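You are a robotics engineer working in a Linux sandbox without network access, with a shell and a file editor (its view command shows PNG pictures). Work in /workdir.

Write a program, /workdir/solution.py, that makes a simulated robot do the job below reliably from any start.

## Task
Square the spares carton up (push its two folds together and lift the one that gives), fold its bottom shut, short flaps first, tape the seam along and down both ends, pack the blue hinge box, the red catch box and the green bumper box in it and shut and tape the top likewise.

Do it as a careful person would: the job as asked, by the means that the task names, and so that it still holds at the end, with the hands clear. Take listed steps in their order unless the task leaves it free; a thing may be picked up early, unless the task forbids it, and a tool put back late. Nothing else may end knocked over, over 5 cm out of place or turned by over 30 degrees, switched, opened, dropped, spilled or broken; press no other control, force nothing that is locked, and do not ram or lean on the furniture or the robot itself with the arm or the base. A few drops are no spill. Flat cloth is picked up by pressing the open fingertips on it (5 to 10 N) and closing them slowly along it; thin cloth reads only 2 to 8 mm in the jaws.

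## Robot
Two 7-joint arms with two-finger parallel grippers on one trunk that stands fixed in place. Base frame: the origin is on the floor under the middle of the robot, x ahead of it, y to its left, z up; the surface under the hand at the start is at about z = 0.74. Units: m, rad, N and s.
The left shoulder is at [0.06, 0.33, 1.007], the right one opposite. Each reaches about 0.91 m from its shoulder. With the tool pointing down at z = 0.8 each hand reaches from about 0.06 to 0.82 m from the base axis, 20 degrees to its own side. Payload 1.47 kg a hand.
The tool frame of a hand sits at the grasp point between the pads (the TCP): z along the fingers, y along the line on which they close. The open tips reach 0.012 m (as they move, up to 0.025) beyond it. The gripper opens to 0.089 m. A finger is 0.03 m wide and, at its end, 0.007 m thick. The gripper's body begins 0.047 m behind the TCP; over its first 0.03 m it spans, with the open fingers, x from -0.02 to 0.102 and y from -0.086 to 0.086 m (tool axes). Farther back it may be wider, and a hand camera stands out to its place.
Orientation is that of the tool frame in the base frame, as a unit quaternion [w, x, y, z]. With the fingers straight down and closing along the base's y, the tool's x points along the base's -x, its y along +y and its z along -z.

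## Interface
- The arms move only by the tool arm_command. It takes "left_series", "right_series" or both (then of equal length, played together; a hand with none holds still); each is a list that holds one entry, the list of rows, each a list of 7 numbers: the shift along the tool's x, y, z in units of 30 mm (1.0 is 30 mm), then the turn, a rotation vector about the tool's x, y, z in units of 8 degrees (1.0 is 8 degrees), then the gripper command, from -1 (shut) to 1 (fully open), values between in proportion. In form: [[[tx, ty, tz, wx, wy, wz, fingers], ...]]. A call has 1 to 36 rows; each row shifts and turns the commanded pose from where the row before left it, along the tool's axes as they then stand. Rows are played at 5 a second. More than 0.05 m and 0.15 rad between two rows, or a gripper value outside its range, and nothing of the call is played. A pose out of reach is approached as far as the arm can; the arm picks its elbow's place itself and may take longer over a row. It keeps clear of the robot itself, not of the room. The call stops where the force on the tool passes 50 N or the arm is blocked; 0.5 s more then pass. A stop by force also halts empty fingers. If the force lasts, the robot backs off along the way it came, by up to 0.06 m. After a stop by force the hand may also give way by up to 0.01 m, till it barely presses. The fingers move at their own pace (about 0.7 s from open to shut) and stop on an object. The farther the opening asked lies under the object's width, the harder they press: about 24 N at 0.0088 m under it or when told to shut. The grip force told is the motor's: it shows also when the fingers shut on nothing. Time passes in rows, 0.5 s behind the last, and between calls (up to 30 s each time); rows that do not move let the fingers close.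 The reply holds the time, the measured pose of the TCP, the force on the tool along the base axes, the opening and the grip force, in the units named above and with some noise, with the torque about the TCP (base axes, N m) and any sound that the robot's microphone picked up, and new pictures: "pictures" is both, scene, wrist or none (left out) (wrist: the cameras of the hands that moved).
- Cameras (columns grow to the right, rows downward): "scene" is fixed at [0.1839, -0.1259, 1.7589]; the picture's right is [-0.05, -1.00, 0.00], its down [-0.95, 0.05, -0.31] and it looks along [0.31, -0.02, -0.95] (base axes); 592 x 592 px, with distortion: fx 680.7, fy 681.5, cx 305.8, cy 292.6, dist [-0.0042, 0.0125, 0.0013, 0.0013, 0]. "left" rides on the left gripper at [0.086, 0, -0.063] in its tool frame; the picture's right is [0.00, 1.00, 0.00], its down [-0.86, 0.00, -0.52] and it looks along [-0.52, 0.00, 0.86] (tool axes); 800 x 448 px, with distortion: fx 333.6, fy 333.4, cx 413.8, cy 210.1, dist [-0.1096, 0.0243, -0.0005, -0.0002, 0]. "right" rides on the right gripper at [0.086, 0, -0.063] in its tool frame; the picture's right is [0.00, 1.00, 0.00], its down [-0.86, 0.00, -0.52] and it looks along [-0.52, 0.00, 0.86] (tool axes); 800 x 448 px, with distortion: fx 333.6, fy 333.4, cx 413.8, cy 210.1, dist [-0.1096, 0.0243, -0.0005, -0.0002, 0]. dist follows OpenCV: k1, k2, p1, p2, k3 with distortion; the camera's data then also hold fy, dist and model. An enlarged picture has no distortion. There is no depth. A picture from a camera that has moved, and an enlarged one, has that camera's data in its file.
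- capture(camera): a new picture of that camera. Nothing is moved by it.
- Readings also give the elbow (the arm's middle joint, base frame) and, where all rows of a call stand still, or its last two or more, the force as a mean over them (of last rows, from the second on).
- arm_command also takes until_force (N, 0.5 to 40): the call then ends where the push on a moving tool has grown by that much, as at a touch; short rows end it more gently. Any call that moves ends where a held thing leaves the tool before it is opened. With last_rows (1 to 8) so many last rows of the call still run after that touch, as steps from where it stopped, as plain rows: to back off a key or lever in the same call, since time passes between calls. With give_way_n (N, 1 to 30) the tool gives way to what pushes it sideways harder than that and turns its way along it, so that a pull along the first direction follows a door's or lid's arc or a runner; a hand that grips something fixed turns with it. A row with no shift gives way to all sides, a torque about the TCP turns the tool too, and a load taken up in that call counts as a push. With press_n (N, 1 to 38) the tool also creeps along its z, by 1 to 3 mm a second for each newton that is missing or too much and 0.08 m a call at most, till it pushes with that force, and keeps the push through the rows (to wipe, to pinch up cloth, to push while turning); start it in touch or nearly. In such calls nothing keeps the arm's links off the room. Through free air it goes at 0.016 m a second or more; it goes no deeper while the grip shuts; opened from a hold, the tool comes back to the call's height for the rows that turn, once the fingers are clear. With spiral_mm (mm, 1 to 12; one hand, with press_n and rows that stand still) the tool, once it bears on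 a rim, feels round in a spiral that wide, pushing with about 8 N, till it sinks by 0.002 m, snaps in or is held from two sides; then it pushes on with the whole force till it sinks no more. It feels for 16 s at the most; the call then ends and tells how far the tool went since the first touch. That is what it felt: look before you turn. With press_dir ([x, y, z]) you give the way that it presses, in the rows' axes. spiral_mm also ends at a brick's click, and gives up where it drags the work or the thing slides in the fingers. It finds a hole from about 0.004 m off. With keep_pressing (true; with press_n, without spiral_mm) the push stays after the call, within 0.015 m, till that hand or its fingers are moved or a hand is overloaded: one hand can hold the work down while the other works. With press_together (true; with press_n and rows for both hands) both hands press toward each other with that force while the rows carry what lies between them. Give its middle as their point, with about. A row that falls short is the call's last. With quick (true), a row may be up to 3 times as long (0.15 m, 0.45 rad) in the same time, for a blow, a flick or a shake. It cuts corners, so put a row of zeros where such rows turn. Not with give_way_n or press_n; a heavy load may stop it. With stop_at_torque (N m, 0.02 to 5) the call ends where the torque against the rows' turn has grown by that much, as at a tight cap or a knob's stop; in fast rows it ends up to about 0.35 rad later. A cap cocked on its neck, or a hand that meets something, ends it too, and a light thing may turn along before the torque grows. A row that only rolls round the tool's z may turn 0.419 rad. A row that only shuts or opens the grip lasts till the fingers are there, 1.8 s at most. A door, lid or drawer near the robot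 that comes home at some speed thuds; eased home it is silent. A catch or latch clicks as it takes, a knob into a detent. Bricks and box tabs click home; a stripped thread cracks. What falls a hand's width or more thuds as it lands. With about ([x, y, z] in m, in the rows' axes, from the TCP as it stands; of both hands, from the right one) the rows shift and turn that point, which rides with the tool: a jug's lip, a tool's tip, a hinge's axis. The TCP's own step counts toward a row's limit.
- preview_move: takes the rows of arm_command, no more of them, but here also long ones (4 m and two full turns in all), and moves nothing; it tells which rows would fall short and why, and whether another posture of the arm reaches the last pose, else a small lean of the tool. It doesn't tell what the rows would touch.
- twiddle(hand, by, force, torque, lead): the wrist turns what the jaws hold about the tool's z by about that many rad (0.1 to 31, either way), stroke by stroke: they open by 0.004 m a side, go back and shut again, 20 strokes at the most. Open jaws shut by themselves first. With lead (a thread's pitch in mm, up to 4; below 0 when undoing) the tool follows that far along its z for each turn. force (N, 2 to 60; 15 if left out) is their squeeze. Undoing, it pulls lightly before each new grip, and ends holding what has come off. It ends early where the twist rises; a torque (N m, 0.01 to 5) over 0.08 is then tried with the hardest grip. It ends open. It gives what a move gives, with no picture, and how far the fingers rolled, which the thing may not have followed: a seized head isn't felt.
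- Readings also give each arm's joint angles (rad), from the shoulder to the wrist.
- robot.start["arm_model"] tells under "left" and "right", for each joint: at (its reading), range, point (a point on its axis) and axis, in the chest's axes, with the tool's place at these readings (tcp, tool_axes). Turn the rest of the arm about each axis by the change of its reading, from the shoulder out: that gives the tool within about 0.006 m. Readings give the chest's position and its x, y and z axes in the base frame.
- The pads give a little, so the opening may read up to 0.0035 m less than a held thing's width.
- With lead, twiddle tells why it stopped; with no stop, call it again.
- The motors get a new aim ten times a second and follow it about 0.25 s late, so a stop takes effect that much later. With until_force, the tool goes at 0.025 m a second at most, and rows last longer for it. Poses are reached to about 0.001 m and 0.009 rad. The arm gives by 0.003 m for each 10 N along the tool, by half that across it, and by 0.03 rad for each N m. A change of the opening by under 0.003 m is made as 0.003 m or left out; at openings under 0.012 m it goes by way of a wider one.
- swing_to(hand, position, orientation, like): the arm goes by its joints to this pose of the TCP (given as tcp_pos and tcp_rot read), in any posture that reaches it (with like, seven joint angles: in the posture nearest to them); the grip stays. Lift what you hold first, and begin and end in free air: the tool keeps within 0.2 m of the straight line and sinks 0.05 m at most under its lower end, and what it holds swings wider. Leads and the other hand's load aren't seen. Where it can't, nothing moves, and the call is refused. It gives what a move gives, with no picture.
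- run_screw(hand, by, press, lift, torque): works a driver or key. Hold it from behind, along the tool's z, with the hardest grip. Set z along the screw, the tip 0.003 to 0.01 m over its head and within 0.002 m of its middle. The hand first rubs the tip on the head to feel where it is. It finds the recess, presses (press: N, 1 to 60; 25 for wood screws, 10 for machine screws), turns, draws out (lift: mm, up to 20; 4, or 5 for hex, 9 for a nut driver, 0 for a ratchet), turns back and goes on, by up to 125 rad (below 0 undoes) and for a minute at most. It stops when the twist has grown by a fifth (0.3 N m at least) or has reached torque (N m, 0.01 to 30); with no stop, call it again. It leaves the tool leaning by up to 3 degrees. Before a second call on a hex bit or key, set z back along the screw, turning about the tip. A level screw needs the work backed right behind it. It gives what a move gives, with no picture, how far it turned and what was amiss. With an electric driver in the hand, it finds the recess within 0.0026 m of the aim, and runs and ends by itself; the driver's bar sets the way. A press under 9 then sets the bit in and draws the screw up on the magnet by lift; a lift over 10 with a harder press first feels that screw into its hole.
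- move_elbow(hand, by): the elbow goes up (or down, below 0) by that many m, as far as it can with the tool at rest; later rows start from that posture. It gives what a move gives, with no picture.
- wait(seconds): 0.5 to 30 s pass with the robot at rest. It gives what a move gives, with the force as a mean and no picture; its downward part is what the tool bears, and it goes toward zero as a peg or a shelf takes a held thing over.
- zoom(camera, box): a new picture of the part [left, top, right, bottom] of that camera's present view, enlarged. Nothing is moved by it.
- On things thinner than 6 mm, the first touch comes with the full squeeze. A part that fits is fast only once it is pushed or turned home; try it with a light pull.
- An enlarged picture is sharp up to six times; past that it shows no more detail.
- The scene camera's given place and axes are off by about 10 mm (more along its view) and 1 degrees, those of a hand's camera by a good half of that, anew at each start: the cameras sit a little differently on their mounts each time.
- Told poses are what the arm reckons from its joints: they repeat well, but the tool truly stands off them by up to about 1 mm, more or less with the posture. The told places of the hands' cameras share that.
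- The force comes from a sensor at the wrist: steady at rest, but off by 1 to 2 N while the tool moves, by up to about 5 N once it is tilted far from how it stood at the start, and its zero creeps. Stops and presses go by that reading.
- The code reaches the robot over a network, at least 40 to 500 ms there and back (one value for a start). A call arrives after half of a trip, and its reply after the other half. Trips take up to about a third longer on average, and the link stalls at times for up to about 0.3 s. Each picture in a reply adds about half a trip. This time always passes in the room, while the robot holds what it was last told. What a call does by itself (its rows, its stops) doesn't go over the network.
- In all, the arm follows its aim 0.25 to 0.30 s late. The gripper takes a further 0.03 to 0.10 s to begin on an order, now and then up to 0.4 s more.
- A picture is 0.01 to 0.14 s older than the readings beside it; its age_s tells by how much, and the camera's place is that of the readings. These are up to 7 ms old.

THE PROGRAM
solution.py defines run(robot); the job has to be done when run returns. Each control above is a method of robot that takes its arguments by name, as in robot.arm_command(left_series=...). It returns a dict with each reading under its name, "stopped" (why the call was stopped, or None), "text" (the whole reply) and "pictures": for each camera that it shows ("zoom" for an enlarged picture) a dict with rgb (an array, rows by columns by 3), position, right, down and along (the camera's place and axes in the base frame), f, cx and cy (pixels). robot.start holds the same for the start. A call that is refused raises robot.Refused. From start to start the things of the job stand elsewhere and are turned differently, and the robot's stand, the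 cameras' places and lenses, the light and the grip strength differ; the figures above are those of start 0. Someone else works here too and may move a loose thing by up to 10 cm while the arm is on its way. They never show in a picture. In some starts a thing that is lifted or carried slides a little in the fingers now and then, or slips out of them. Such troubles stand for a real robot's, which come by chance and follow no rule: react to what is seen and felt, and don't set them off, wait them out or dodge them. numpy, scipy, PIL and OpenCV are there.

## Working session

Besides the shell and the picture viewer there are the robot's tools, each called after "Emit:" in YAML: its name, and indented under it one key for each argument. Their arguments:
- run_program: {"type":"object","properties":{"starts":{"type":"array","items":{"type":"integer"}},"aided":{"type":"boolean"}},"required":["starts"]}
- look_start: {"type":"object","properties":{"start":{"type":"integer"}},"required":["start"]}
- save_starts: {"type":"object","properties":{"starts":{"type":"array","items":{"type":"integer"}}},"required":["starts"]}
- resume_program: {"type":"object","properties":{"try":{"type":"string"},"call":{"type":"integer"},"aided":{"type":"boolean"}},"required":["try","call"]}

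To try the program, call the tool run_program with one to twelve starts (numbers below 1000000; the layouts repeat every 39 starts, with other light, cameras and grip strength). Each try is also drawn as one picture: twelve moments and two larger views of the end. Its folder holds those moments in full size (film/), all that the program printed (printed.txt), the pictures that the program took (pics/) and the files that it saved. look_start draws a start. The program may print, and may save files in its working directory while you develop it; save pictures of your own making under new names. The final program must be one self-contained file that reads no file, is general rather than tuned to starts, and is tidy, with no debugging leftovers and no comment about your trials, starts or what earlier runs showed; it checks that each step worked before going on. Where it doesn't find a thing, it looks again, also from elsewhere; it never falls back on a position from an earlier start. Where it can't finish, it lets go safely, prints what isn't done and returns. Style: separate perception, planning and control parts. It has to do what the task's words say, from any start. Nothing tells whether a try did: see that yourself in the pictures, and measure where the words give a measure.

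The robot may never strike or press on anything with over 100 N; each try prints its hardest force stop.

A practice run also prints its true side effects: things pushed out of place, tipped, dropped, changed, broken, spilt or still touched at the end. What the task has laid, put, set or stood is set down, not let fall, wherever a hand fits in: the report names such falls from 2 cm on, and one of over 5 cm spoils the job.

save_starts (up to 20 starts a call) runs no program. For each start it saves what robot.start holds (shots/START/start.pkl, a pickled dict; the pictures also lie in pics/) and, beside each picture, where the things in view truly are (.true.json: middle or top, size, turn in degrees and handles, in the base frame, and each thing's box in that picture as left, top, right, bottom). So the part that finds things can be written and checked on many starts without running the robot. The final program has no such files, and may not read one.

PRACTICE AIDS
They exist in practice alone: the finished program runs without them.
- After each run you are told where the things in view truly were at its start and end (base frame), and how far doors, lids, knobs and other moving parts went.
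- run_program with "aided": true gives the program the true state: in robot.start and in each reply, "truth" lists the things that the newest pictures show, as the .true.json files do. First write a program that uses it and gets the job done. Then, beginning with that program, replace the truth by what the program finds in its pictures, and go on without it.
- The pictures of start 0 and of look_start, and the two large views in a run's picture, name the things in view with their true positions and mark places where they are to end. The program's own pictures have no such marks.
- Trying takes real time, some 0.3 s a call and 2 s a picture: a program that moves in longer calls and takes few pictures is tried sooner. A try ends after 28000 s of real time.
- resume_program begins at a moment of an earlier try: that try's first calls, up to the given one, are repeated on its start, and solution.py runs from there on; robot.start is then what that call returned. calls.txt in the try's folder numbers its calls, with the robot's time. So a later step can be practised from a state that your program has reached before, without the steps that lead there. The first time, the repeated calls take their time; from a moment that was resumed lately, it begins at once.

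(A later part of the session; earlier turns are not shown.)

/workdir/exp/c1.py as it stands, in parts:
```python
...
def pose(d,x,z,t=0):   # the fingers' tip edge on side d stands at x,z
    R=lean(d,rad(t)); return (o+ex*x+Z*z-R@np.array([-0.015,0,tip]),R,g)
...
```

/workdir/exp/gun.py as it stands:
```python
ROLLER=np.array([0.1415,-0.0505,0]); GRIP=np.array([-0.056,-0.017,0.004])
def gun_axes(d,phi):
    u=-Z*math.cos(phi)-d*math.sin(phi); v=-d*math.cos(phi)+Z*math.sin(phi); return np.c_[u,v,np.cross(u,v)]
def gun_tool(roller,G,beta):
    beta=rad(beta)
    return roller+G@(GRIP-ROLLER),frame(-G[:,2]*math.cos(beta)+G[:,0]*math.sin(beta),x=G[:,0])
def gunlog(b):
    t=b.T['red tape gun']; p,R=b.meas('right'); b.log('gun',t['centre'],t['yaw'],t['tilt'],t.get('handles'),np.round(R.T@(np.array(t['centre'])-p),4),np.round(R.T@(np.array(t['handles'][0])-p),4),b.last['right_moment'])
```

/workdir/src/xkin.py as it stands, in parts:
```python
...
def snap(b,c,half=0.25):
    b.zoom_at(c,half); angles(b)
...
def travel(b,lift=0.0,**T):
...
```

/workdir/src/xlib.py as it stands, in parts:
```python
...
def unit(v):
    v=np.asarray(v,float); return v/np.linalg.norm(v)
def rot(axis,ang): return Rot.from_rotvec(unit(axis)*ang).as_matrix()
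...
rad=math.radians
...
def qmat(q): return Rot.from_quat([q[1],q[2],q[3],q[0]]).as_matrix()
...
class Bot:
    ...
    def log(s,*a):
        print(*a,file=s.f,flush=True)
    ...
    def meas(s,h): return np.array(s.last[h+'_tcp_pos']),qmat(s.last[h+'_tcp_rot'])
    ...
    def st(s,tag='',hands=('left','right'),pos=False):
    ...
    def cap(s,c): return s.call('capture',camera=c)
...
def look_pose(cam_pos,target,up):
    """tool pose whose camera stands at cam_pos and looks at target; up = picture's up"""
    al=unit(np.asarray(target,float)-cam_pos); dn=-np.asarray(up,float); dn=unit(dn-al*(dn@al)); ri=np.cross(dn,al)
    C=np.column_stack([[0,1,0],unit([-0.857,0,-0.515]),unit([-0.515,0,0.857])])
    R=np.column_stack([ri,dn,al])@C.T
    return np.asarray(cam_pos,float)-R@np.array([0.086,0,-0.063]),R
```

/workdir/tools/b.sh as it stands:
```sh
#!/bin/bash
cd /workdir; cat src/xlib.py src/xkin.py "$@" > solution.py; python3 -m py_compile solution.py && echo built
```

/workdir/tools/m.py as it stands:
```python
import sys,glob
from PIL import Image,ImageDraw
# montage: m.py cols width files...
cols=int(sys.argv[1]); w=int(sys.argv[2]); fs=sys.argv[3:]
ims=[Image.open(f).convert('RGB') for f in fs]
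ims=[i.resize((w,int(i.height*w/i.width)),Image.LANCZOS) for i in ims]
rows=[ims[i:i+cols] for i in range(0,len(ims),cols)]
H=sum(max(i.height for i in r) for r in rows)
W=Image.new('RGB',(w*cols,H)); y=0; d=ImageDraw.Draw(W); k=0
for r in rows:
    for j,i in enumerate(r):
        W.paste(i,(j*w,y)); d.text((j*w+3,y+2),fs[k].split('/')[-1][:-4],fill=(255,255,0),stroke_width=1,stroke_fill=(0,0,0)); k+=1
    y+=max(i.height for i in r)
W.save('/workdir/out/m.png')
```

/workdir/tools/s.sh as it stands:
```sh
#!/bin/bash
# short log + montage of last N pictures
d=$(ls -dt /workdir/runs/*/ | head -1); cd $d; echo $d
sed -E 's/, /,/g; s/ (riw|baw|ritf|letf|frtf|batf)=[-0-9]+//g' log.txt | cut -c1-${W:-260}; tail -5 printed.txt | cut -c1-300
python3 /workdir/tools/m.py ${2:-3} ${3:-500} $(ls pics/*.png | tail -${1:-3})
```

View /workdir/out/m.png

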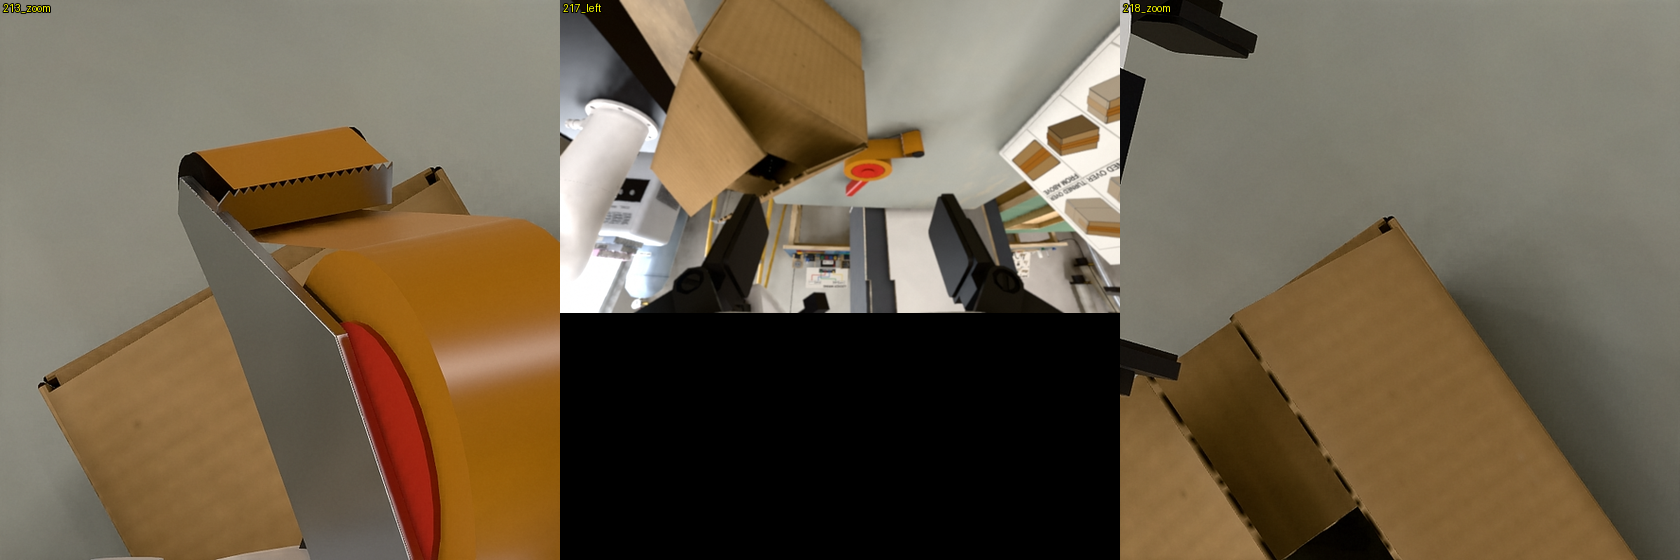

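```bash
cd /workdir
cat > exp/e8.py <<'E'
def go(b):
    c=np.array([.4415,-.1765,.9137]); d=rot(Z,rad(-131))@X; en=np.cross(Z,d); b.B=np.c_[d,en,Z]
    T=lambda s,z,phi:gun_tool(c+d*s+Z*z,gun_axes(d,rad(phi)),38)
    p,R=b.meas('left'); b.go(left=[(p+Z*.005,None),(p+d*.022+Z*.005,None),(p+d*.022-Z*.016,None)],v=.03,hold=1); b.st(); snap(b,c)
    for s in (-.125,-.116,-.110,-.105,-.101):
        b.go(right=T(s,-.05,0),v=.03,hold=5); b.st(s)
    for z in (-.04,-.03,-.02):
        b.go(right=T(s,z,0),v=.03,hold=3); b.st(z)
    for s in (-.12,-.135):
        b.go(right=T(s,z,0),v=.03,hold=3); b.st(s)
    b.go(right=[T(-.13,.0,0),T(-.11,.022,0)],v=.05,hold=3); b.st('above')
    for z in (.022,.014,.010,.006,.003):
        b.go(right=T(-.09,z,0),v=.03,hold=3); b.st(z)
    for s in (-.08,-.07,-.055):
        b.go(right=T(s,z,0),v=.03,hold=3); b.st(s)
    b.go(right=T(s,.03,0),v=.03,hold=3); b.st('up')
    b.go(right=T(s,.03,15),v=.03,hold=3); b.st('up')
    snap(b,c-d*.09,.09)
E
tools/b.sh exp/gun.py exp/cart.py exp/e8.py
```

```text
built
```

Emit:
resume_program:
  try: "023_start1"
  call: 137
  aided: true

```text
start 1: the program ran to its end; ended at 304 s after 25 calls; force stops 0; side effects: spares carton back bottom is still touched; spares carton front bottom is still touched; spares tape gun is still touched; picture: runs/026_start1/film.png
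truly, at the start (base frame, m): spares carton middle [0.59, -0.112, 0.742], turned -78.0 degrees; blue hinge box middle [0.642, 0.242, 0.758], turned -125.0 degrees; spares carton inside top [0.546, -0.121, 0.813], turned -78.0 degrees; red catch box middle [0.759, 0.272, 0.759], turned 149.0 degrees; green bumper box middle [0.694, 0.061, 0.754], turned 129.0 degrees; spares carton back bottom flap middle [0.534, -0.267, 0.751], turned to 0.0 degrees (shut 90.0, open 0.0); spares carton front bottom flap middle [0.505, -0.13, 0.742], turned to 0.0 degrees (shut 90.0, open 0.0); spares carton left bottom flap middle [0.503, -0.099, 0.748], turned to 0.0 degrees (shut 90.0, open 0.0); spares carton back wall middle [0.618, -0.249, 0.751], turned to 178.0 degrees (shut 90.0, open 0.0); spares carton left wall middle [0.584, -0.083, 0.748], turned to 2.0 degrees (shut 90.0, open 0.0); spares carton left top flap middle [0.664, -0.066, 0.748], turned to 0.0 degrees (shut 90.0, open 0.0); spares carton back top flap middle [0.703, -0.231, 0.751], turned to 0.0 degrees (shut 90.0, open 0.0); spares carton front top flap middle [0.674, -0.094, 0.742], turned to 0.0 degrees (shut 90.0, open 0.0)
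truly, at the end (base frame, m): spares carton middle [0.38, -0.141, 0.861], turned -132.0 degrees; blue hinge box middle [0.642, 0.242, 0.758], turned -125.0 degrees; red catch box middle [0.759, 0.272, 0.759], turned 149.0 degrees; green bumper box middle [0.694, 0.061, 0.754], turned 129.0 degrees; spares carton right bottom flap middle [0.389, -0.242, 0.908], turned to 90.0 degrees (shut 90.0, open 0.0); spares carton back bottom flap middle [0.456, -0.218, 0.912], turned to 90.3 degrees (shut 90.0, open 0.0); spares carton front bottom flap middle [0.407, -0.165, 0.912], turned to 90.3 degrees (shut 90.0, open 0.0); spares carton right wall middle [0.364, -0.267, 0.861], turned to 87.2 degrees (shut 90.0, open 0.0); red tape gun middle [0.48, -0.119, 1.087], turned 85.0 degrees; spares carton back wall middle [0.483, -0.242, 0.861], turned to 92.8 degrees (shut 90.0, open 0.0); spares carton left bottom flap middle [0.475, -0.141, 0.908], turned to 90.0 degrees (shut 90.0, open 0.0); spares carton left wall middle [0.5, -0.116, 0.861], turned to 87.2 degrees (shut 90.0, open 0.0); spares carton front top flap middle [0.38, -0.14, 0.775], turned to -1.8 degrees (shut 90.0, open 0.0)
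truly, parts that move: spares carton back bottom flap turns from 90 (shut) to 0 (open) degrees: 0 at the start, 0 to 90.3 on the way, 90.3 at the end; spares carton front bottom flap turns from 90 (shut) to 0 (open) degrees: 0 at the start, 0 to 90.3 on the way, 90.3 at the end; spares carton left bottom flap turns from 90 (shut) to 0 (open) degrees: 0 at the start, 0 to 90 on the way, 90 at the end; spares carton back wall turns from 90 (shut) to 0 (open) degrees: 178 at the start, 91.2 to 178 on the way, 92.8 at the end; spares carton left wall turns from 90 (shut) to 0 (open) degrees: 2 at the start, 2 to 88.8 on the way, 87.2 at the end; spares carton left top flap turns from 90 (shut) to 0 (open) degrees: 0 at the start, 0 to 0 on the way, 0 at the end; spares carton back top flap turns from 90 (shut) to 0 (open) degrees: 0 at the start, 0 to 0 on the way, 0 at the end; spares carton front top flap turns from 90 (shut) to 0 (open) degrees: 0 at the start, -2.3 to 0.6 on the way, -1.8 at the end
```

```bash
cd /workdir; tools/s.sh 2 2 500
```

```text
/workdir/runs/026_start1/
[2]  |l e-1,3,13 F -3.0,-0.6,22.4 g90.4 |r F 2.4,-0.6,-5.0 g22.0
        C[0.381,-0.141,0.861] y-132.0 t90 ribf=90 babf=90 frbf=90 lebf=90 lew=87
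[4] -0.125 |l e-1,3,13 F -3.0,-0.6,22.5 g90.4 |r F 2.2,-0.4,-4.9 g22.0
[5] -0.116 |l e-1,3,13 F -2.8,-0.6,22.3 g90.4 |r F 2.2,-0.6,-4.7 g22.0
[6] -0.11 |l e-1,3,13 F -2.7,-0.4,22.2 g90.4 |r F 2.2,-0.4,-5.2 g22.0
[7] -0.105 |l e-1,4,13 F -2.9,-0.5,22.3 g90.4 |r F 2.0,-0.4,-5.2 g22.0
[8] -0.101 |l e-1,4,13 F -2.7,-0.4,22.3 g90.4 |r F 1.4,-0.5,-4.7 g22.0
[9] -0.04 |l e-1,4,13 F -2.9,-0.4,22.4 g90.4 |r F 1.8,-0.6,-5.2 g22.0
[10] -0.03 |l e-1,4,13 F -2.6,-0.3,22.1 g90.4 |r F 1.7,-0.5,-5.0 g22.0
[11] -0.02 |l e-1,4,13 F -2.6,-0.3,22.2 g90.4 |r F 1.3,-0.4,-5.1 g22.0
[12] -0.12 |l e-1,3,13 F -2.9,-0.6,22.4 g90.4 |r F 2.3,-0.5,-4.8 g22.0
[13] -0.135 |l e-1,3,13 F -2.8,-0.4,22.4 g90.4 |r F 2.4,-0.5,-5.0 g22.0
[14] above |l e-1,3,13 F -2.7,-0.6,22.5 g90.4 |r F 2.1,-0.6,-5.1 g22.0
[15] 0.022 |l e-1,3,13 F -2.9,-0.6,22.6 g90.8 |r F 2.2,-0.6,-5.0 g22.0
[16] 0.014 |l e-1,3,13 F -2.8,-0.4,22.5 g90.8 |r F 2.3,-0.8,-4.7 g22.0
[17] 0.01 |l e-1,3,13 F -2.7,-0.5,22.4 g90.8 |r F 0.9,-0.6,-3.5 g22.0
[18] 0.006 |l e-1,3,13 F -2.9,-0.6,22.4 g90.8 |r e-1,0,2 F -0.6,0.1,-0.4 g22.0
[19] 0.003 |l e-1,3,13 F -2.8,-0.6,22.2 g90.8 |r e-2,-0,1 F -1.5,-0.5,-2.2 g22.0
[20] -0.08 |l e-1,3,13 F -2.5,-0.5,22.4 g90.8 |r e-3,-0,3 F -4.6,-0.4,-0.7 g22.8
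[21] -0.07 |l e-1,3,13 F -2.4,-0.3,22.4 g90.8 |r e-3,-0,3 F -4.6,-0.5,-0.4 g24.8
[22] -0.055 |l e-1,3,13 F -2.5,-0.2,22.1 g90.8 |r e-4,-1,4 F -5.4,-0.3,2.1 g28.0
[23] up |l e-1,3,13 F -2.8,-0.7,22.6 g90.8 |r F 2.4,-0.6,-4.9 g22.0
[24] up |l e-1,3,13 F -2.9,-0.5,22.5 g90.8 |r F 1.7,-0.5,-4.7 g22.0
        C[0.38,-0.141,0.861] y-132.0 t90 ribf=90 babf=90 frbf=90 lebf=90 lew=87
```

View /workdir/out/m.png

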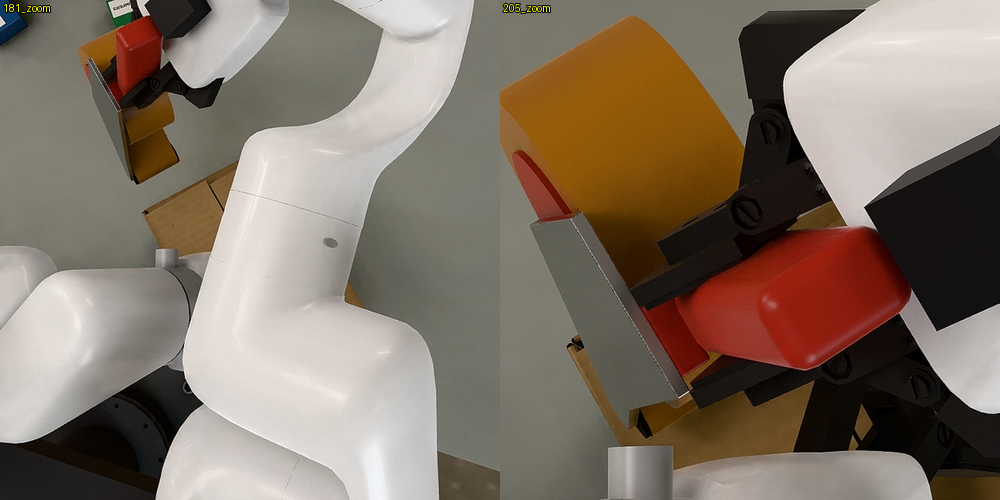

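```bash
cd /workdir; cat > exp/e8.py <<'E'
def go(b):
    c=np.array([.4318,-.1915,.9137]); d=rot(Z,rad(-132))@X; en=np.cross(Z,d); b.B=np.c_[d,en,Z]
    T=lambda s,z,phi:gun_tool(c+d*s+Z*z,gun_axes(d,rad(phi)),38)
    st=lambda t:b.st(t,['right'])
    b.go(right=[T(-.13,.025,0),T(-.13,-.05,0)],v=.1)
    for s in (-.116,-.110,-.105,-.099,-.093):
        b.go(right=T(s,-.05,0),v=.03,hold=5); st(s)
    for z in (-.04,-.03,-.02):
        b.go(right=T(s,z,0),v=.03,hold=3); st(z)
    for s in (-.12,-.135):
        b.go(right=T(s,z,0),v=.03,hold=3); st(s)
    b.go(right=[T(-.13,.0,0),T(-.11,.022,0),T(-.085,.022,0)],v=.05,hold=3); st('above')
    for z in (.014,.010,.006,.003):
        b.go(right=T(-.085,z,0),v=.03,hold=3); st(z)
    for s in (-.075,-.065,-.055):
        b.go(right=T(s,z,0),v=.03,hold=3); st(s)
    b.go(right=T(s,.03,0),v=.03,hold=3); st('up')
    b.go(right=T(s,.04,-25),v=.03,hold=3); st('up')
    snap(b,c-d*.09,.09)
E
tools/b.sh exp/gun.py exp/cart.py exp/e8.py; tail -1 runs/026_start1/calls.txt
```

```text
built
162 303.9 s zoom
```

Emit:
resume_program:
  try: "026_start1"
  call: 162
  aided: true

```text
start 1: the program ran to its end; ended at 344 s after 23 calls; force stops 0; side effects: spares carton back bottom is still touched; spares carton front bottom is still touched; spares tape gun is still touched; picture: runs/027_start1/film.png
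truly, at the start (base frame, m): spares carton middle [0.59, -0.112, 0.742], turned -78.0 degrees; blue hinge box middle [0.642, 0.242, 0.758], turned -125.0 degrees; spares carton inside top [0.546, -0.121, 0.813], turned -78.0 degrees; red catch box middle [0.759, 0.272, 0.759], turned 149.0 degrees; green bumper box middle [0.694, 0.061, 0.754], turned 129.0 degrees; spares carton back bottom flap middle [0.534, -0.267, 0.751], turned to 0.0 degrees (shut 90.0, open 0.0); spares carton front bottom flap middle [0.505, -0.13, 0.742], turned to 0.0 degrees (shut 90.0, open 0.0); spares carton left bottom flap middle [0.503, -0.099, 0.748], turned to 0.0 degrees (shut 90.0, open 0.0); spares carton back wall middle [0.618, -0.249, 0.751], turned to 178.0 degrees (shut 90.0, open 0.0); spares carton left wall middle [0.584, -0.083, 0.748], turned to 2.0 degrees (shut 90.0, open 0.0); spares carton left top flap middle [0.664, -0.066, 0.748], turned to 0.0 degrees (shut 90.0, open 0.0); spares carton back top flap middle [0.703, -0.231, 0.751], turned to 0.0 degrees (shut 90.0, open 0.0); spares carton front top flap middle [0.674, -0.094, 0.742], turned to 0.0 degrees (shut 90.0, open 0.0)
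truly, at the end (base frame, m): spares carton middle [0.378, -0.142, 0.861], turned -131.0 degrees; blue hinge box middle [0.642, 0.242, 0.758], turned -125.0 degrees; red catch box middle [0.759, 0.272, 0.759], turned 149.0 degrees; green bumper box middle [0.694, 0.061, 0.754], turned 129.0 degrees; spares carton right bottom flap middle [0.388, -0.242, 0.908], turned to 90.2 degrees (shut 90.0, open 0.0); spares carton back bottom flap middle [0.455, -0.218, 0.912], turned to 90.3 degrees (shut 90.0, open 0.0); spares carton front bottom flap middle [0.405, -0.165, 0.912], turned to 90.3 degrees (shut 90.0, open 0.0); red tape gun middle [0.515, -0.09, 1.068], turned -170.0 degrees; spares carton back wall middle [0.482, -0.242, 0.861], turned to 92.8 degrees (shut 90.0, open 0.0); spares carton left bottom flap middle [0.473, -0.141, 0.908], turned to 90.1 degrees (shut 90.0, open 0.0); spares carton left wall middle [0.498, -0.115, 0.861], turned to 87.2 degrees (shut 90.0, open 0.0); spares carton front top flap middle [0.378, -0.141, 0.775], turned to -1.4 degrees (shut 90.0, open 0.0)
truly, parts that move: spares carton back bottom flap turns from 90 (shut) to 0 (open) degrees: 0 at the start, 0 to 90.3 on the way, 90.3 at the end; spares carton front bottom flap turns from 90 (shut) to 0 (open) degrees: 0 at the start, 0 to 90.4 on the way, 90.3 at the end; spares carton left bottom flap turns from 90 (shut) to 0 (open) degrees: 0 at the start, 0 to 90.1 on the way, 90.1 at the end; spares carton back wall turns from 90 (shut) to 0 (open) degrees: 178 at the start, 91.2 to 178 on the way, 92.8 at the end; spares carton left wall turns from 90 (shut) to 0 (open) degrees: 2 at the start, 2 to 88.8 on the way, 87.2 at the end; spares carton left top flap turns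 from 90 (shut) to 0 (open) degrees: 0 at the start, 0 to 0 on the way, 0 at the end; spares carton back top flap turns from 90 (shut) to 0 (open) degrees: 0 at the start, 0 to 0 on the way, 0 at the end; spares carton front top flap turns from 90 (shut) to 0 (open) degrees: 0 at the start, -2.3 to 0.6 on the way, -1.4 at the end
```

```bash
cd /workdir; tools/s.sh 1 1 500
```

```text
/workdir/runs/027_start1/
[3] -0.116 |r F 0.5,-0.5,-4.9 g22.0
[4] -0.11 |r F -0.8,-0.5,-5.0 g22.0
[5] -0.105 |r e-2,1,2 F -2.4,-0.4,-4.5 g22.0
[6] -0.099 |r e-3,1,2 F -4.0,-0.5,-5.1 g22.8
[7] -0.093 |r e-3,1,2 F -4.3,-0.4,-4.5 g24.0
[8] -0.04 |r e-3,1,2 F -3.3,-0.8,-5.5 g24.4
[9] -0.03 |r e-3,2,1 F -3.5,-0.6,-5.5 g24.4
[10] -0.02 |r e-3,2,2 F -3.3,-0.3,-4.8 g24.4
[11] -0.12 |r F 2.1,-0.9,-5.3 g22.0
[12] -0.135 |r F 2.4,-0.3,-5.2 g22.0
[13] above |r F 2.1,-0.7,-5.2 g22.0
[14] 0.014 |r e-0,1,5 F 1.4,0.1,4.7 g22.0
[15] 0.01 |r e-0,0,9 F 0.3,-0.0,11.8 g22.0
[16] 0.006 |r e-0,-0,13 F -0.4,0.6,19.9 g22.0
[17] 0.003 |r e0,-0,13 F -0.2,0.4,20.8 g22.0
[18] -0.075 |r e-1,-0,14 F -0.9,-0.1,19.9 g22.0
[19] -0.065 |r e-1,-0,14 F -0.9,-0.4,20.1 g22.0
[20] -0.055 |r e-1,-0,14 F -0.9,-0.4,20.6 g22.0
[21] up |r F 2.2,-0.5,-5.4 g22.0
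   !! right hand out of reach,: row 8 (row 8: the arm is stretched; short by 0.006 m and 0.035 rad)
[22] short |l F -1.8,0.2,21.8 g90.8 |r e42,1,12 F 2.2,-0.2,-5.1 g22.0
```

```bash
cd /workdir; cat > tools/inhand.py <<'E'
import sys
exec(open('/workdir/src/xlib.py').read()+open('/workdir/exp/gun.py').read())
np.set_printoptions(precision=4,suppress=True)
for d in sys.argv[1:]:
    H=pickle.load(open(f'/workdir/runs/{d}/hist.pkl','rb')); last={}; prev=None
    for i,h in enumerate(H):
        last.update(h)
        for t in h.get('truth') or []:
            if 'gun' in t['name'] and t!=prev:
                prev=t
                p=np.array(last['right_tcp_pos']); R=qmat(last['right_tcp_rot'])
                p0,R0=gun_tool(ROLLER,np.eye(3),38); M=R0@R.T
                f=lambda q:p0+M@(np.array(q)-p)
                if np.linalg.norm(f(t['centre']))<.05: print(d,i,'centre',f(t['centre']),'handle',f(t['handles'][0]) if 'handles' in t else None,t['size'])
E
python3 tools/inhand.py 013_start9 016_start9 021_start1 022_start1 023_start1 027_start1
```

```text
013_start9 6 centre [-0.0005 -0.0001  0.0005] handle [-0.0941 -0.0169 -0.    ] [0.307, 0.125, 0.058]
013_start9 7 centre [-0.001   0.0001 -0.0001] handle [-0.0936 -0.0168  0.0001] [0.307, 0.125, 0.058]
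013_start9 8 centre [-0.0003  0.0004  0.0012] handle [-0.0935 -0.0166  0.0011] [0.307, 0.125, 0.058]
013_start9 9 centre [-0.0006 -0.      0.0008] handle [-0.0938 -0.0171  0.0008] [0.307, 0.125, 0.058]
013_start9 10 centre [-0.0003 -0.0001  0.0009] handle [-0.0944 -0.0167  0.0008] [0.307, 0.125, 0.058]
013_start9 12 centre [0.0001 0.0002 0.0003] handle [-0.094  -0.0164  0.0003] [0.307, 0.125, 0.058]
013_start9 13 centre [-0.     -0.0002  0.0013] handle [-0.0942 -0.0169  0.0002] [0.307, 0.125, 0.058]
013_start9 14 centre [-0.0001 -0.0002  0.0011] handle [-0.0939 -0.0173  0.0006] [0.307, 0.125, 0.058]
013_start9 15 centre [-0.      0.0007  0.0006] handle [-0.0935 -0.0169  0.0009] [0.307, 0.125, 0.058]
013_start9 16 centre [-0.0007  0.0007  0.0006] handle [-0.0939 -0.0174  0.0003] [0.307, 0.125, 0.058]
013_start9 17 centre [-0.0007  0.0003  0.001 ] handle [-0.0939 -0.0177  0.0007] [0.307, 0.125, 0.058]
013_start9 18 centre [-0.0003  0.0004  0.0004] handle [-0.0943 -0.0174  0.0003] [0.307, 0.125, 0.058]
013_start9 19 centre [-0.      0.0008  0.0005] handle [-0.0941 -0.0169  0.0005] [0.307, 0.125, 0.058]
013_start9 20 centre [-0.0001  0.0006 -0.0001] handle [-0.0932 -0.0176  0.0008] [0.307, 0.125, 0.058]
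013_start9 22 centre [-0.0006  0.0008  0.0007] handle [-0.0937 -0.0167  0.0006] [0.307, 0.125, 0.058]
013_start9 23 centre [-0.0007  0.0011  0.0006] handle [-0.0942 -0.0174  0.0012] [0.307, 0.125, 0.058]
013_start9 24 centre [-0.0008  0.0005  0.0007] handle [-0.0939 -0.0169  0.0004] [0.307, 0.125, 0.058]
016_start9 0 centre [-0.0001 -0.0003  0.0008] handle [-0.0942 -0.017   0.0007] [0.307, 0.125, 0.058]
016_start9 2 centre [0.     0.0005 0.0007] handle [-0.0932 -0.0166  0.0007] [0.307, 0.125, 0.058]
016_start9 3 centre [-0.0007  0.0003  0.0008] handle [-0.0939 -0.0163  0.    ] [0.307, 0.125, 0.058]
016_start9 4 centre [-0.0005  0.0005  0.0006] handle [-0.0936 -0.0168  0.001 ] [0.307, 0.125, 0.058]
016_start9 5 centre [ 0.0002 -0.0001  0.0005] handle [-0.0939 -0.0166  0.0008] [0.307, 0.125, 0.058]
016_start9 6 centre [-0.0005  0.0007  0.0004] handle [-0.0935 -0.0168 -0.    ] [0.307, 0.125, 0.058]
016_start9 7 centre [-0.0005 -0.     -0.0002] handle [-0.0942 -0.0171  0.0004] [0.307, 0.125, 0.058]
016_start9 8 centre [-0.0006  0.001   0.0002] handle [-0.0937 -0.0181  0.001 ] [0.307, 0.125, 0.058]
016_start9 9 centre [-0.0005  0.0011  0.0001] handle [-0.0943 -0.0173  0.001 ] [0.307, 0.125, 0.058]
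016_start9 10 centre [-0.0007  0.0008  0.0003] handle [-0.0945 -0.0176  0.0012] [0.307, 0.125, 0.058]
016_start9 11 centre [0.0001 0.0006 0.0007] handle [-0.0937 -0.0164  0.0011] [0.307, 0.125, 0.058]
016_start9 12 centre [-0.0002  0.001   0.0007] handle [-0.0934 -0.0174  0.0012] [0.307, 0.125, 0.058]
016_start9 14 centre [-0.0002  0.0006  0.0006] handle [-0.0938 -0.0168  0.0013] [0.307, 0.125, 0.058]
016_start9 15 centre [0.0002 0.0003 0.0005] handle [-0.0939 -0.0162  0.0013] [0.307, 0.125, 0.058]
016_start9 16 centre [-0.0003 -0.     -0.0002] handle [-0.0938 -0.0171  0.0004] [0.307, 0.125, 0.058]
016_start9 17 centre [-0.0006  0.0002  0.0001] handle [-0.0938 -0.0167  0.0006] [0.307, 0.125, 0.058]
016_start9 18 centre [-0.0006  0.0004 -0.0001] handle [-0.0932 -0.0175  0.0006] [0.307, 0.125, 0.058]
016_start9 19 centre [-0.0003  0.0006  0.    ] handle [-0.0938 -0.0176  0.0008] [0.307, 0.125, 0.058]
016_start9 20 centre [-0.0001  0.0007  0.0001] handle [-0.0937 -0.0174  0.0012] [0.307, 0.125, 0.058]
016_start9 21 centre [-0.0007  0.0005 -0.0001] handle [-0.0942 -0.0178  0.0007] [0.307, 0.125, 0.058]
016_start9 22 centre [-0.0003  0.0006  0.0001] handle [-0.094  -0.0168  0.0008] [0.307, 0.125, 0.058]
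016_start9 23 centre [0.0004 0.0007 0.0003] handle [-0.0933 -0.0167  0.001 ] [0.307, 0.125, 0.058]
016_start9 24 centre [0.0004 0.0007 0.0003] handle [-0.0929 -0.0176  0.001 ] [0.307, 0.125, 0.058]
021_start1 5 centre [ 0.0007  0.0014 -0.0001] handle [-0.0927 -0.016   0.0001] [0.307, 0.125, 0.058]
021_start1 6 centre [ 0.0016  0.001  -0.0086] handle [-0.09   -0.0161  0.0097] [0.307, 0.125, 0.058]
021_start1 7 centre [ 0.0031 -0.0001 -0.0082] handle [-0.0886 -0.0164  0.0098] [0.307, 0.125, 0.058]
021_start1 8 centre [ 0.0021  0.0008 -0.0088] handle [-0.0896 -0.0162  0.0099] [0.307, 0.125, 0.058]
022_start1 0 centre [ 0.0023  0.0006 -0.0087] handle [-0.0895 -0.0162  0.0098] [0.307, 0.125, 0.058]
022_start1 1 centre [ 0.0028 -0.     -0.0083] handle [-0.0892 -0.0164  0.0096] [0.307, 0.125, 0.058]
022_start1 2 centre [ 0.0024  0.     -0.0085] handle [-0.0895 -0.0166  0.0094] [0.307, 0.125, 0.058]
023_start1 0 centre [ 0.0023  0.0006 -0.0087] handle [-0.0895 -0.0162  0.0098] [0.307, 0.125, 0.058]
023_start1 1 centre [ 0.0032 -0.     -0.0085] handle [-0.0888 -0.0171  0.0099] [0.307, 0.125, 0.058]
023_start1 2 centre [ 0.0024 -0.     -0.0078] handle [-0.0886 -0.0169  0.0092] [0.307, 0.125, 0.058]
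023_start1 3 centre [ 0.0026  0.0008 -0.0082] handle [-0.0894 -0.0169  0.0094] [0.307, 0.125, 0.058]
023_start1 5 centre [ 0.0029  0.0003 -0.0082] handle [-0.0891 -0.0159  0.0096] [0.307, 0.125, 0.058]
023_start1 6 centre [ 0.0031  0.0005 -0.0083] handle [-0.0891 -0.0164  0.0093] [0.307, 0.125, 0.058]
023_start1 7 centre [ 0.003   0.0008 -0.0078] handle [-0.0893 -0.017   0.0098] [0.307, 0.125, 0.058]
023_start1 8 centre [ 0.0029  0.0005 -0.0088] handle [-0.0885 -0.0176  0.0093] [0.307, 0.125, 0.058]
023_start1 9 centre [ 0.0032  0.0007 -0.008 ] handle [-0.0891 -0.018   0.0095] [0.307, 0.125, 0.058]
023_start1 10 centre [ 0.0033  0.0013 -0.0079] handle [-0.089  -0.0176  0.0096] [0.307, 0.125, 0.058]
023_start1 11 centre [ 0.0032  0.0006 -0.0081] handle [-0.0891 -0.0183  0.0094] [0.307, 0.125, 0.058]
023_start1 12 centre [ 0.003   0.001  -0.0084] handle [-0.0893 -0.0167  0.0092] [0.307, 0.125, 0.058]
023_start1 13 centre [ 0.0032  0.0011 -0.0081] handle [-0.0891 -0.0179  0.0093] [0.307, 0.125, 0.058]
023_start1 14 centre [ 0.0025  0.001  -0.0083] handle [-0.0888 -0.0177  0.0098] [0.307, 0.125, 0.058]
023_start1 15 centre [ 0.0029  0.0008 -0.0089] handle [-0.0887 -0.0174  0.0095] [0.307, 0.125, 0.058]
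023_start1 16 centre [ 0.0029  0.0012 -0.0082] handle [-0.089  -0.018   0.0095] [0.307, 0.125, 0.058]
023_start1 17 centre [ 0.0017  0.0063 -0.0082] handle [-0.088  -0.0203  0.0096] [0.307, 0.125, 0.058]
023_start1 18 centre [ 0.0006  0.0101 -0.0077] handle [-0.0867 -0.023   0.0082] [0.307, 0.125, 0.058]
027_start1 0 centre [ 0.006  -0.     -0.0074] handle [-0.0863 -0.0163  0.0096] [0.307, 0.125, 0.058]
027_start1 2 centre [ 0.0059 -0.0001 -0.0075] handle [-0.0862 -0.0168  0.0093] [0.307, 0.125, 0.058]
027_start1 3 centre [ 0.0057 -0.0006 -0.0074] handle [-0.0864 -0.0163  0.0089] [0.307, 0.125, 0.058]
027_start1 4 centre [ 0.0066  0.0013 -0.0075] handle [-0.0857 -0.017   0.0096] [0.307, 0.125, 0.058]
027_start1 5 centre [ 0.0054  0.001  -0.0073] handle [-0.0862 -0.0174  0.0083] [0.307, 0.125, 0.058]
027_start1 6 centre [ 0.0054  0.0015 -0.0073] handle [-0.0855 -0.0181  0.0088] [0.307, 0.125, 0.058]
027_start1 7 centre [ 0.0051  0.0029 -0.0078] handle [-0.0859 -0.0186  0.0091] [0.307, 0.125, 0.058]
027_start1 8 centre [ 0.0059  0.0041 -0.0069] handle [-0.085  -0.0192  0.0084] [0.307, 0.125, 0.058]
027_start1 9 centre [ 0.0061  0.0036 -0.0069] handle [-0.0858 -0.0185  0.0085] [0.307, 0.125, 0.058]
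027_start1 10 centre [ 0.0055  0.0035 -0.007 ] handle [-0.0854 -0.0193  0.0079] [0.307, 0.125, 0.058]
027_start1 11 centre [ 0.007   0.0005 -0.0063] handle [-0.0849 -0.0174  0.0087] [0.307, 0.125, 0.058]
027_start1 12 centre [ 0.0067  0.0009 -0.0071] handle [-0.0852 -0.0179  0.0086] [0.307, 0.125, 0.058]
027_start1 13 centre [ 0.0069 -0.0001 -0.0068] handle [-0.085  -0.0173  0.0089] [0.307, 0.125, 0.058]
027_start1 14 centre [ 0.0074  0.0009 -0.0064] handle [-0.0856 -0.0167  0.0084] [0.307, 0.125, 0.058]
027_start1 15 centre [ 0.0072 -0.0001 -0.0069] handle [-0.0849 -0.0166  0.0086] [0.307, 0.125, 0.058]
027_start1 16 centre [ 0.0072 -0.0002 -0.0062] handle [-0.0849 -0.0157  0.0087] [0.307, 0.125, 0.058]
027_start1 17 centre [ 0.0056  0.     -0.0069] handle [-0.0875 -0.016   0.0094] [0.307, 0.125, 0.058]
027_start1 18 centre [ 0.0051  0.0002 -0.0071] handle [-0.0871 -0.0167  0.0087] [0.307, 0.125, 0.058]
027_start1 19 centre [ 0.0049  0.0003 -0.0064] handle [-0.0873 -0.0159  0.0087] [0.307, 0.125, 0.058]
027_start1 20 centre [ 0.0049  0.0005 -0.0068] handle [-0.0873 -0.0165  0.0087] [0.307, 0.125, 0.058]
027_start1 21 centre [ 0.0055 -0.0002 -0.0071] handle [-0.0874 -0.016   0.0087] [0.307, 0.125, 0.058]
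027_start1 22 centre [ 0.0044 -0.0001 -0.007 ] handle [-0.0873 -0.0159  0.0086] [0.307, 0.125, 0.058]
027_start1 23 centre [ 0.0044 -0.0001 -0.007 ] handle [-0.0883 -0.0161  0.0086] [0.307, 0.125, 0.058]
```

```bash
cd /workdir
cat >> exp/gun.py <<'E'
def inhand(b):
    """tool pose in the gun's frame, from the truth (roll about the handle taken as nil)"""
    t=b.T['red tape gun']; p,R=b.meas('right'); c=R.T@(np.array(t['centre'])-p); h=R.T@(np.array(t['handles'][0])-p)
    R0=gun_tool(ROLLER,np.eye(3),38)[1]; v=R0.T@Y; u=c-h; u=unit(u-v*(u@v)); G=np.c_[u,v,np.cross(u,v)]
    b.log('beta %.1f'%math.degrees(math.asin(G[2,0])),np.round(-G.T@c,4))
    return -G.T@c,G.T
def gun_at(H,roller,G): return roller+G@(H[0]-ROLLER),G@H[1]
E
cat > exp/e8.py <<'E'
def go(b):
    c=np.array([.4302,-.192,.9137]); d=rot(Z,rad(-131.5))@X; en=np.cross(Z,d); b.B=np.c_[d,en,Z]
    H=inhand(b)
    T=lambda s,z,phi:gun_at(H,c+d*s+Z*z,gun_axes(d,rad(phi)))
    st=lambda t:b.st(t,['right'])
    b.go(right=[T(-.09,.025,0),T(-.13,.02,0),T(-.13,-.05,0)],v=.1)
    for s in (-.116,-.110,-.105,-.099):
        b.go(right=T(s,-.05,0),v=.03,hold=5); st(s)
    for z in (-.04,-.03,-.02):
        b.go(right=T(s,z,0),v=.03,hold=3); st(z)
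    for s in (-.12,-.135):
        b.go(right=T(s,z,0),v=.03,hold=3); st(s)
    b.go(right=[T(-.13,.0,0),T(-.11,.022,0),T(-.085,.022,0)],v=.05,hold=3); st('above')
    for z in (.014,.010,.006):
        b.go(right=T(-.085,z,0),v=.03,hold=3); st(z)
    for s in (-.075,-.065,-.055):
        b.go(right=T(s,z,0),v=.03,hold=3); st(s)
    b.go(right=T(s,.03,0),v=.03,hold=3); st('up')
    b.go(right=T(s,.03,15),v=.03,hold=3); st('up')
    snap(b,c-d*.09,.09)
E
tools/b.sh exp/gun.py exp/cart.py exp/e8.py; tail -4 runs/027_start1/calls.txt
```

```text
built
182 339.4 s arm_command
183 341.7 s arm_command
184 344.0 s arm_command
185 344.1 s capture
```

Emit:
resume_program:
  try: "027_start1"
  call: 183
  aided: true

```text
start 1: the program ran to its end; ended at 379 s after 21 calls; force stops 0; side effects: spares carton back bottom is still touched; spares carton front bottom is still touched; spares tape gun is still touched; picture: runs/028_start1/film.png
truly, at the start (base frame, m): spares carton middle [0.59, -0.112, 0.742], turned -78.0 degrees; blue hinge box middle [0.642, 0.242, 0.758], turned -125.0 degrees; spares carton inside top [0.546, -0.121, 0.813], turned -78.0 degrees; red catch box middle [0.759, 0.272, 0.759], turned 149.0 degrees; green bumper box middle [0.694, 0.061, 0.754], turned 129.0 degrees; spares carton back bottom flap middle [0.534, -0.267, 0.751], turned to 0.0 degrees (shut 90.0, open 0.0); spares carton front bottom flap middle [0.505, -0.13, 0.742], turned to 0.0 degrees (shut 90.0, open 0.0); spares carton left bottom flap middle [0.503, -0.099, 0.748], turned to 0.0 degrees (shut 90.0, open 0.0); spares carton back wall middle [0.618, -0.249, 0.751], turned to 178.0 degrees (shut 90.0, open 0.0); spares carton left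 wall middle [0.584, -0.083, 0.748], turned to 2.0 degrees (shut 90.0, open 0.0); spares carton left top flap middle [0.664, -0.066, 0.748], turned to 0.0 degrees (shut 90.0, open 0.0); spares carton back top flap middle [0.703, -0.231, 0.751], turned to 0.0 degrees (shut 90.0, open 0.0); spares carton front top flap middle [0.674, -0.094, 0.742], turned to 0.0 degrees (shut 90.0, open 0.0)
truly, at the end (base frame, m): spares carton middle [0.378, -0.142, 0.861], turned -131.0 degrees; blue hinge box middle [0.642, 0.242, 0.758], turned -125.0 degrees; spares carton inside top [0.432, -0.189, 0.906], turned -131.0 degrees; red catch box middle [0.759, 0.272, 0.759], turned 149.0 degrees; green bumper box middle [0.694, 0.061, 0.754], turned 129.0 degrees; spares carton right bottom flap middle [0.387, -0.243, 0.908], turned to 90.2 degrees (shut 90.0, open 0.0); spares carton back bottom flap middle [0.455, -0.218, 0.912], turned to 90.3 degrees (shut 90.0, open 0.0); spares carton front bottom flap middle [0.405, -0.166, 0.912], turned to 90.3 degrees (shut 90.0, open 0.0); spares carton right wall middle [0.363, -0.268, 0.861], turned to 87.2 degrees (shut 90.0, open 0.0); red tape gun middle [0.474, -0.141, 1.093], turned 49.0 degrees; spares carton back wall middle [0.481, -0.242, 0.861], turned to 92.8 degrees (shut 90.0, open 0.0); spares carton left bottom flap middle [0.472, -0.141, 0.908], turned to 90.1 degrees (shut 90.0, open 0.0); spares carton left wall middle [0.497, -0.116, 0.861], turned to 87.2 degrees (shut 90.0, open 0.0); spares carton front top flap middle [0.378, -0.141, 0.775], turned to -1.3 degrees (shut 90.0, open 0.0)
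truly, parts that move: spares carton back bottom flap turns from 90 (shut) to 0 (open) degrees: 0 at the start, 0 to 90.4 on the way, 90.3 at the end; spares carton front bottom flap turns from 90 (shut) to 0 (open) degrees: 0 at the start, 0 to 90.4 on the way, 90.3 at the end; spares carton left bottom flap turns from 90 (shut) to 0 (open) degrees: 0 at the start, 0 to 90.1 on the way, 90.1 at the end; spares carton back wall turns from 90 (shut) to 0 (open) degrees: 178 at the start, 92.8 to 178 on the way, 92.8 at the end; spares carton left wall turns from 90 (shut) to 0 (open) degrees: 2 at the start, 2 to 87.2 on the way, 87.2 at the end; spares carton left top flap turns from 90 (shut) to 0 (open) degrees: 0 at the start, 0 to 0 on the way, 0 at the end; spares carton back top flap turns from 90 (shut) to 0 (open) degrees: 0 at the start, 0 to 0 on the way, 0 at the end; spares carton front top flap turns from 90 (shut) to 0 (open) degrees: 0 at the start, -1.8 to 0 on the way, -1.3 at the end
```

```bash
cd /workdir; tools/s.sh 1 1 500
```

```text
/workdir/runs/028_start1/
beta 47.7 [-0.0626 -0.0169  0.0006]
[3] -0.116 |r F 1.4,-0.2,-5.0 g22.0
[4] -0.11 |r F -1.0,-0.4,-4.9 g22.0
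   !! heard: rip
[5] -0.105 |r e-2,-0,2 F -2.8,-0.1,-4.8 g22.0
[6] -0.099 |r e-3,-1,2 F -4.6,-0.3,-4.3 g22.8
[7] -0.04 |r e-3,0,2 F -4.3,-0.3,-5.5 g22.8
   !! heard: rip
[8] -0.03 |r e-2,-0,1 F -4.3,-0.2,-5.5 g23.2
   !! heard: rip
[9] -0.02 |r e-2,0,2 F -3.9,-0.5,-5.6 g23.2
[10] -0.12 |r F 1.7,-0.4,-5.1 g22.0
[11] -0.135 |r F 1.7,-0.5,-5.1 g22.0
[12] above |r F 1.5,-0.5,-5.1 g22.0
[13] 0.014 |r F 1.9,-0.5,-4.7 g22.0
   !! heard: rip
[14] 0.01 |r e0,-1,2 F 1.2,-0.6,0.1 g22.0
[15] 0.006 |r e1,-0,5 F 0.2,-0.9,6.4 g22.0
[16] -0.075 |r e0,0,5 F 0.4,-0.6,6.5 g22.0
   !! heard: rip
[17] -0.065 |r e-0,0,5 F 0.2,-0.5,6.7 g22.0
[18] -0.055 |r e0,-0,5 F 0.2,0.2,7.2 g22.0
[19] up |r F 1.6,-0.5,-5.2 g22.0
[20] up |r F 1.4,-0.7,-5.1 g22.0
        C[0.378,-0.142,0.861] y-131.0 t90 ribf=90 babf=90 frbf=90 lebf=90 lew=87
```

```bash
cd /workdir
python3 - <<'E'
import pickle
H=pickle.load(open('/workdir/runs/028_start1/hist.pkl','rb'))
print([k for k in H[5].keys()]); print(H[5]['text'][-300:])
print([t['name'] for t in H[-1]['truth']])
E
```

```text
['stopped', 'text', 'clock', 'left_tcp_pos', 'left_tcp_rot', 'left_ft_force', 'left_mean force', 'left_moment', 'left_finger_gap', 'left_gripper_force', 'left_joint angles', 'left_elbow', 'right_tcp_pos', 'right_tcp_rot', 'right_ft_force', 'right_mean force', 'right_moment', 'right_finger_gap', 'right_gripper_force', 'right_joint angles', 'right_elbow', "right joints allow a turn about the tool's z of", 'chest position', 'chest axes', 'heard', 'truth']

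right_joint angles: [0.525, 0.51, -0.501, 1.211, 0.799, 1.97, 0.864]
right_elbow: [0.2309, -0.26, 1.24]
right joints allow a turn about the tool's z of: [2.269, -4.014]
chest position: [-0.0001, 0.0003, 1.0073]
chest axes: [[1.0, 0.0, 0.0001], [0.0, 1.0, -0.0003], [-0.0001, 0.0003, 1.0]]
heard: rip
['spares carton', 'blue hinge box', 'spares carton inside', 'red catch box', 'green bumper box', 'spares carton right bottom flap', 'spares carton back bottom flap', 'spares carton front bottom flap', 'red tape gun', 'spares carton back wall', 'spares carton left bottom flap', 'spares carton left wall', 'spares carton front top flap']
```

View /workdir/out/m.png

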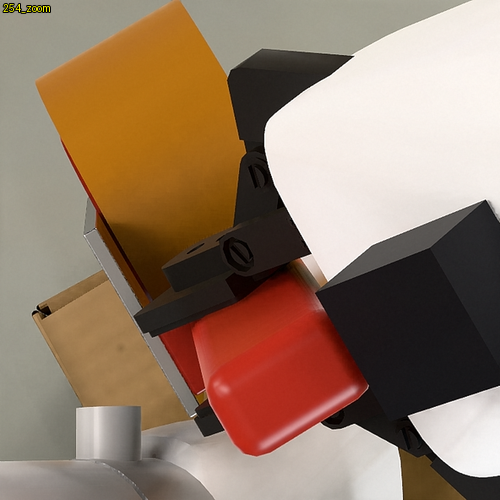

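```bash
cd /workdir; cat > exp/e8.py <<'E'
def go(b):
    c=np.array([.4302,-.192,.9137]); d=rot(Z,rad(-131.5))@X; en=np.cross(Z,d); b.B=np.c_[d,en,Z]
    H=inhand(b)
    T=lambda s,z,phi,w=0:gun_at(H,c+d*s+Z*z+en*w,gun_axes(d,rad(phi)))
    for w in (.03,.08,.15):
        b.go(right=T(-.055+w*.7,.03,15,w),v=.05,hold=3); b.st(w)
    snap(b,c-d*.04,.14)
    b.go(right=T(.15,.0,25,.25),v=.08,hold=3); b.st()
    snap(b,c-d*.04,.14)
    p,R=b.cmd['left']; b.go(left=[(p+Z*.03,None),(p+Z*.08,None)],v=.05,hold=2); snap(b,c-d*.04,.14)
    travel(b,left=look_pose(c-d*.22-en*.12+Z*.15,c-d*.06,-Z)); b.cap('left');  snap(b,c-d*.04,.14)
E
tools/b.sh exp/gun.py exp/cart.py exp/e8.py; tail -1 runs/028_start1/calls.txt
```

```text
built
204 379.0 s zoom
```

Emit:
resume_program:
  try: "028_start1"
  call: 204
  aided: true

```text
start 1: the program ran to its end; ended at 397 s after 13 calls; force stops 0; side effects: spares tape gun is still touched; picture: runs/029_start1/film.png
truly, at the start (base frame, m): spares carton middle [0.59, -0.112, 0.742], turned -78.0 degrees; blue hinge box middle [0.642, 0.242, 0.758], turned -125.0 degrees; spares carton inside top [0.546, -0.121, 0.813], turned -78.0 degrees; red catch box middle [0.759, 0.272, 0.759], turned 149.0 degrees; green bumper box middle [0.694, 0.061, 0.754], turned 129.0 degrees; spares carton back bottom flap middle [0.534, -0.267, 0.751], turned to 0.0 degrees (shut 90.0, open 0.0); spares carton front bottom flap middle [0.505, -0.13, 0.742], turned to 0.0 degrees (shut 90.0, open 0.0); spares carton left bottom flap middle [0.503, -0.099, 0.748], turned to 0.0 degrees (shut 90.0, open 0.0); spares carton back wall middle [0.618, -0.249, 0.751], turned to 178.0 degrees (shut 90.0, open 0.0); spares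 carton left wall middle [0.584, -0.083, 0.748], turned to 2.0 degrees (shut 90.0, open 0.0); spares carton left top flap middle [0.664, -0.066, 0.748], turned to 0.0 degrees (shut 90.0, open 0.0); spares carton back top flap middle [0.703, -0.231, 0.751], turned to 0.0 degrees (shut 90.0, open 0.0); spares carton front top flap middle [0.674, -0.094, 0.742], turned to 0.0 degrees (shut 90.0, open 0.0)
truly, at the end (base frame, m): spares carton middle [0.376, -0.141, 0.861], turned -132.0 degrees; blue hinge box middle [0.642, 0.242, 0.758], turned -125.0 degrees; spares carton inside top [0.43, -0.189, 0.906], turned -132.0 degrees; red catch box middle [0.759, 0.272, 0.759], turned 149.0 degrees; green bumper box middle [0.694, 0.061, 0.754], turned 129.0 degrees; red tape gun middle [0.492, -0.459, 1.052], turned 68.0 degrees; spares carton left bottom flap middle [0.47, -0.141, 0.908], turned to 90.1 degrees (shut 90.0, open 0.0); spares carton front bottom flap middle [0.403, -0.165, 0.912], turned to 90.3 degrees (shut 90.0, open 0.0); spares carton left wall middle [0.495, -0.115, 0.861], turned to 87.2 degrees (shut 90.0, open 0.0); spares carton back bottom flap middle [0.452, -0.218, 0.912], turned to 90.3 degrees (shut 90.0, open 0.0); spares carton right bottom flap middle [0.385, -0.242, 0.908], turned to 90.2 degrees (shut 90.0, open 0.0); spares carton back wall middle [0.479, -0.241, 0.861], turned to 92.8 degrees (shut 90.0, open 0.0); spares carton left top flap middle [0.495, -0.115, 0.779], turned to 0.0 degrees (shut 90.0, open 0.0); spares carton front top flap middle [0.377, -0.141, 0.775], turned to 0.9 degrees (shut 90.0, open 0.0); spares carton right wall middle [0.36, -0.267, 0.861], turned to 87.2 degrees (shut 90.0, open 0.0); spares carton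 back top flap middle [0.479, -0.241, 0.775], turned to -0.2 degrees (shut 90.0, open 0.0)
truly, parts that move: spares carton back bottom flap turns from 90 (shut) to 0 (open) degrees: 0 at the start, 0 to 90.4 on the way, 90.3 at the end; spares carton front bottom flap turns from 90 (shut) to 0 (open) degrees: 0 at the start, 0 to 90.4 on the way, 90.3 at the end; spares carton left bottom flap turns from 90 (shut) to 0 (open) degrees: 0 at the start, 0 to 90.1 on the way, 90.1 at the end; spares carton back wall turns from 90 (shut) to 0 (open) degrees: 178 at the start, 92.8 to 178 on the way, 92.8 at the end; spares carton left wall turns from 90 (shut) to 0 (open) degrees: 2 at the start, 2 to 87.2 on the way, 87.2 at the end; spares carton left top flap turns from 90 (shut) to 0 (open) degrees: 0 at the start, 0 to 0 on the way, 0 at the end; spares carton back top flap turns from 90 (shut) to 0 (open) degrees: 0 at the start, -0.2 to 0 on the way, -0.2 at the end; spares carton front top flap turns from 90 (shut) to 0 (open) degrees: 0 at the start, -2.1 to 1.3 on the way, 0.9 at the end
```

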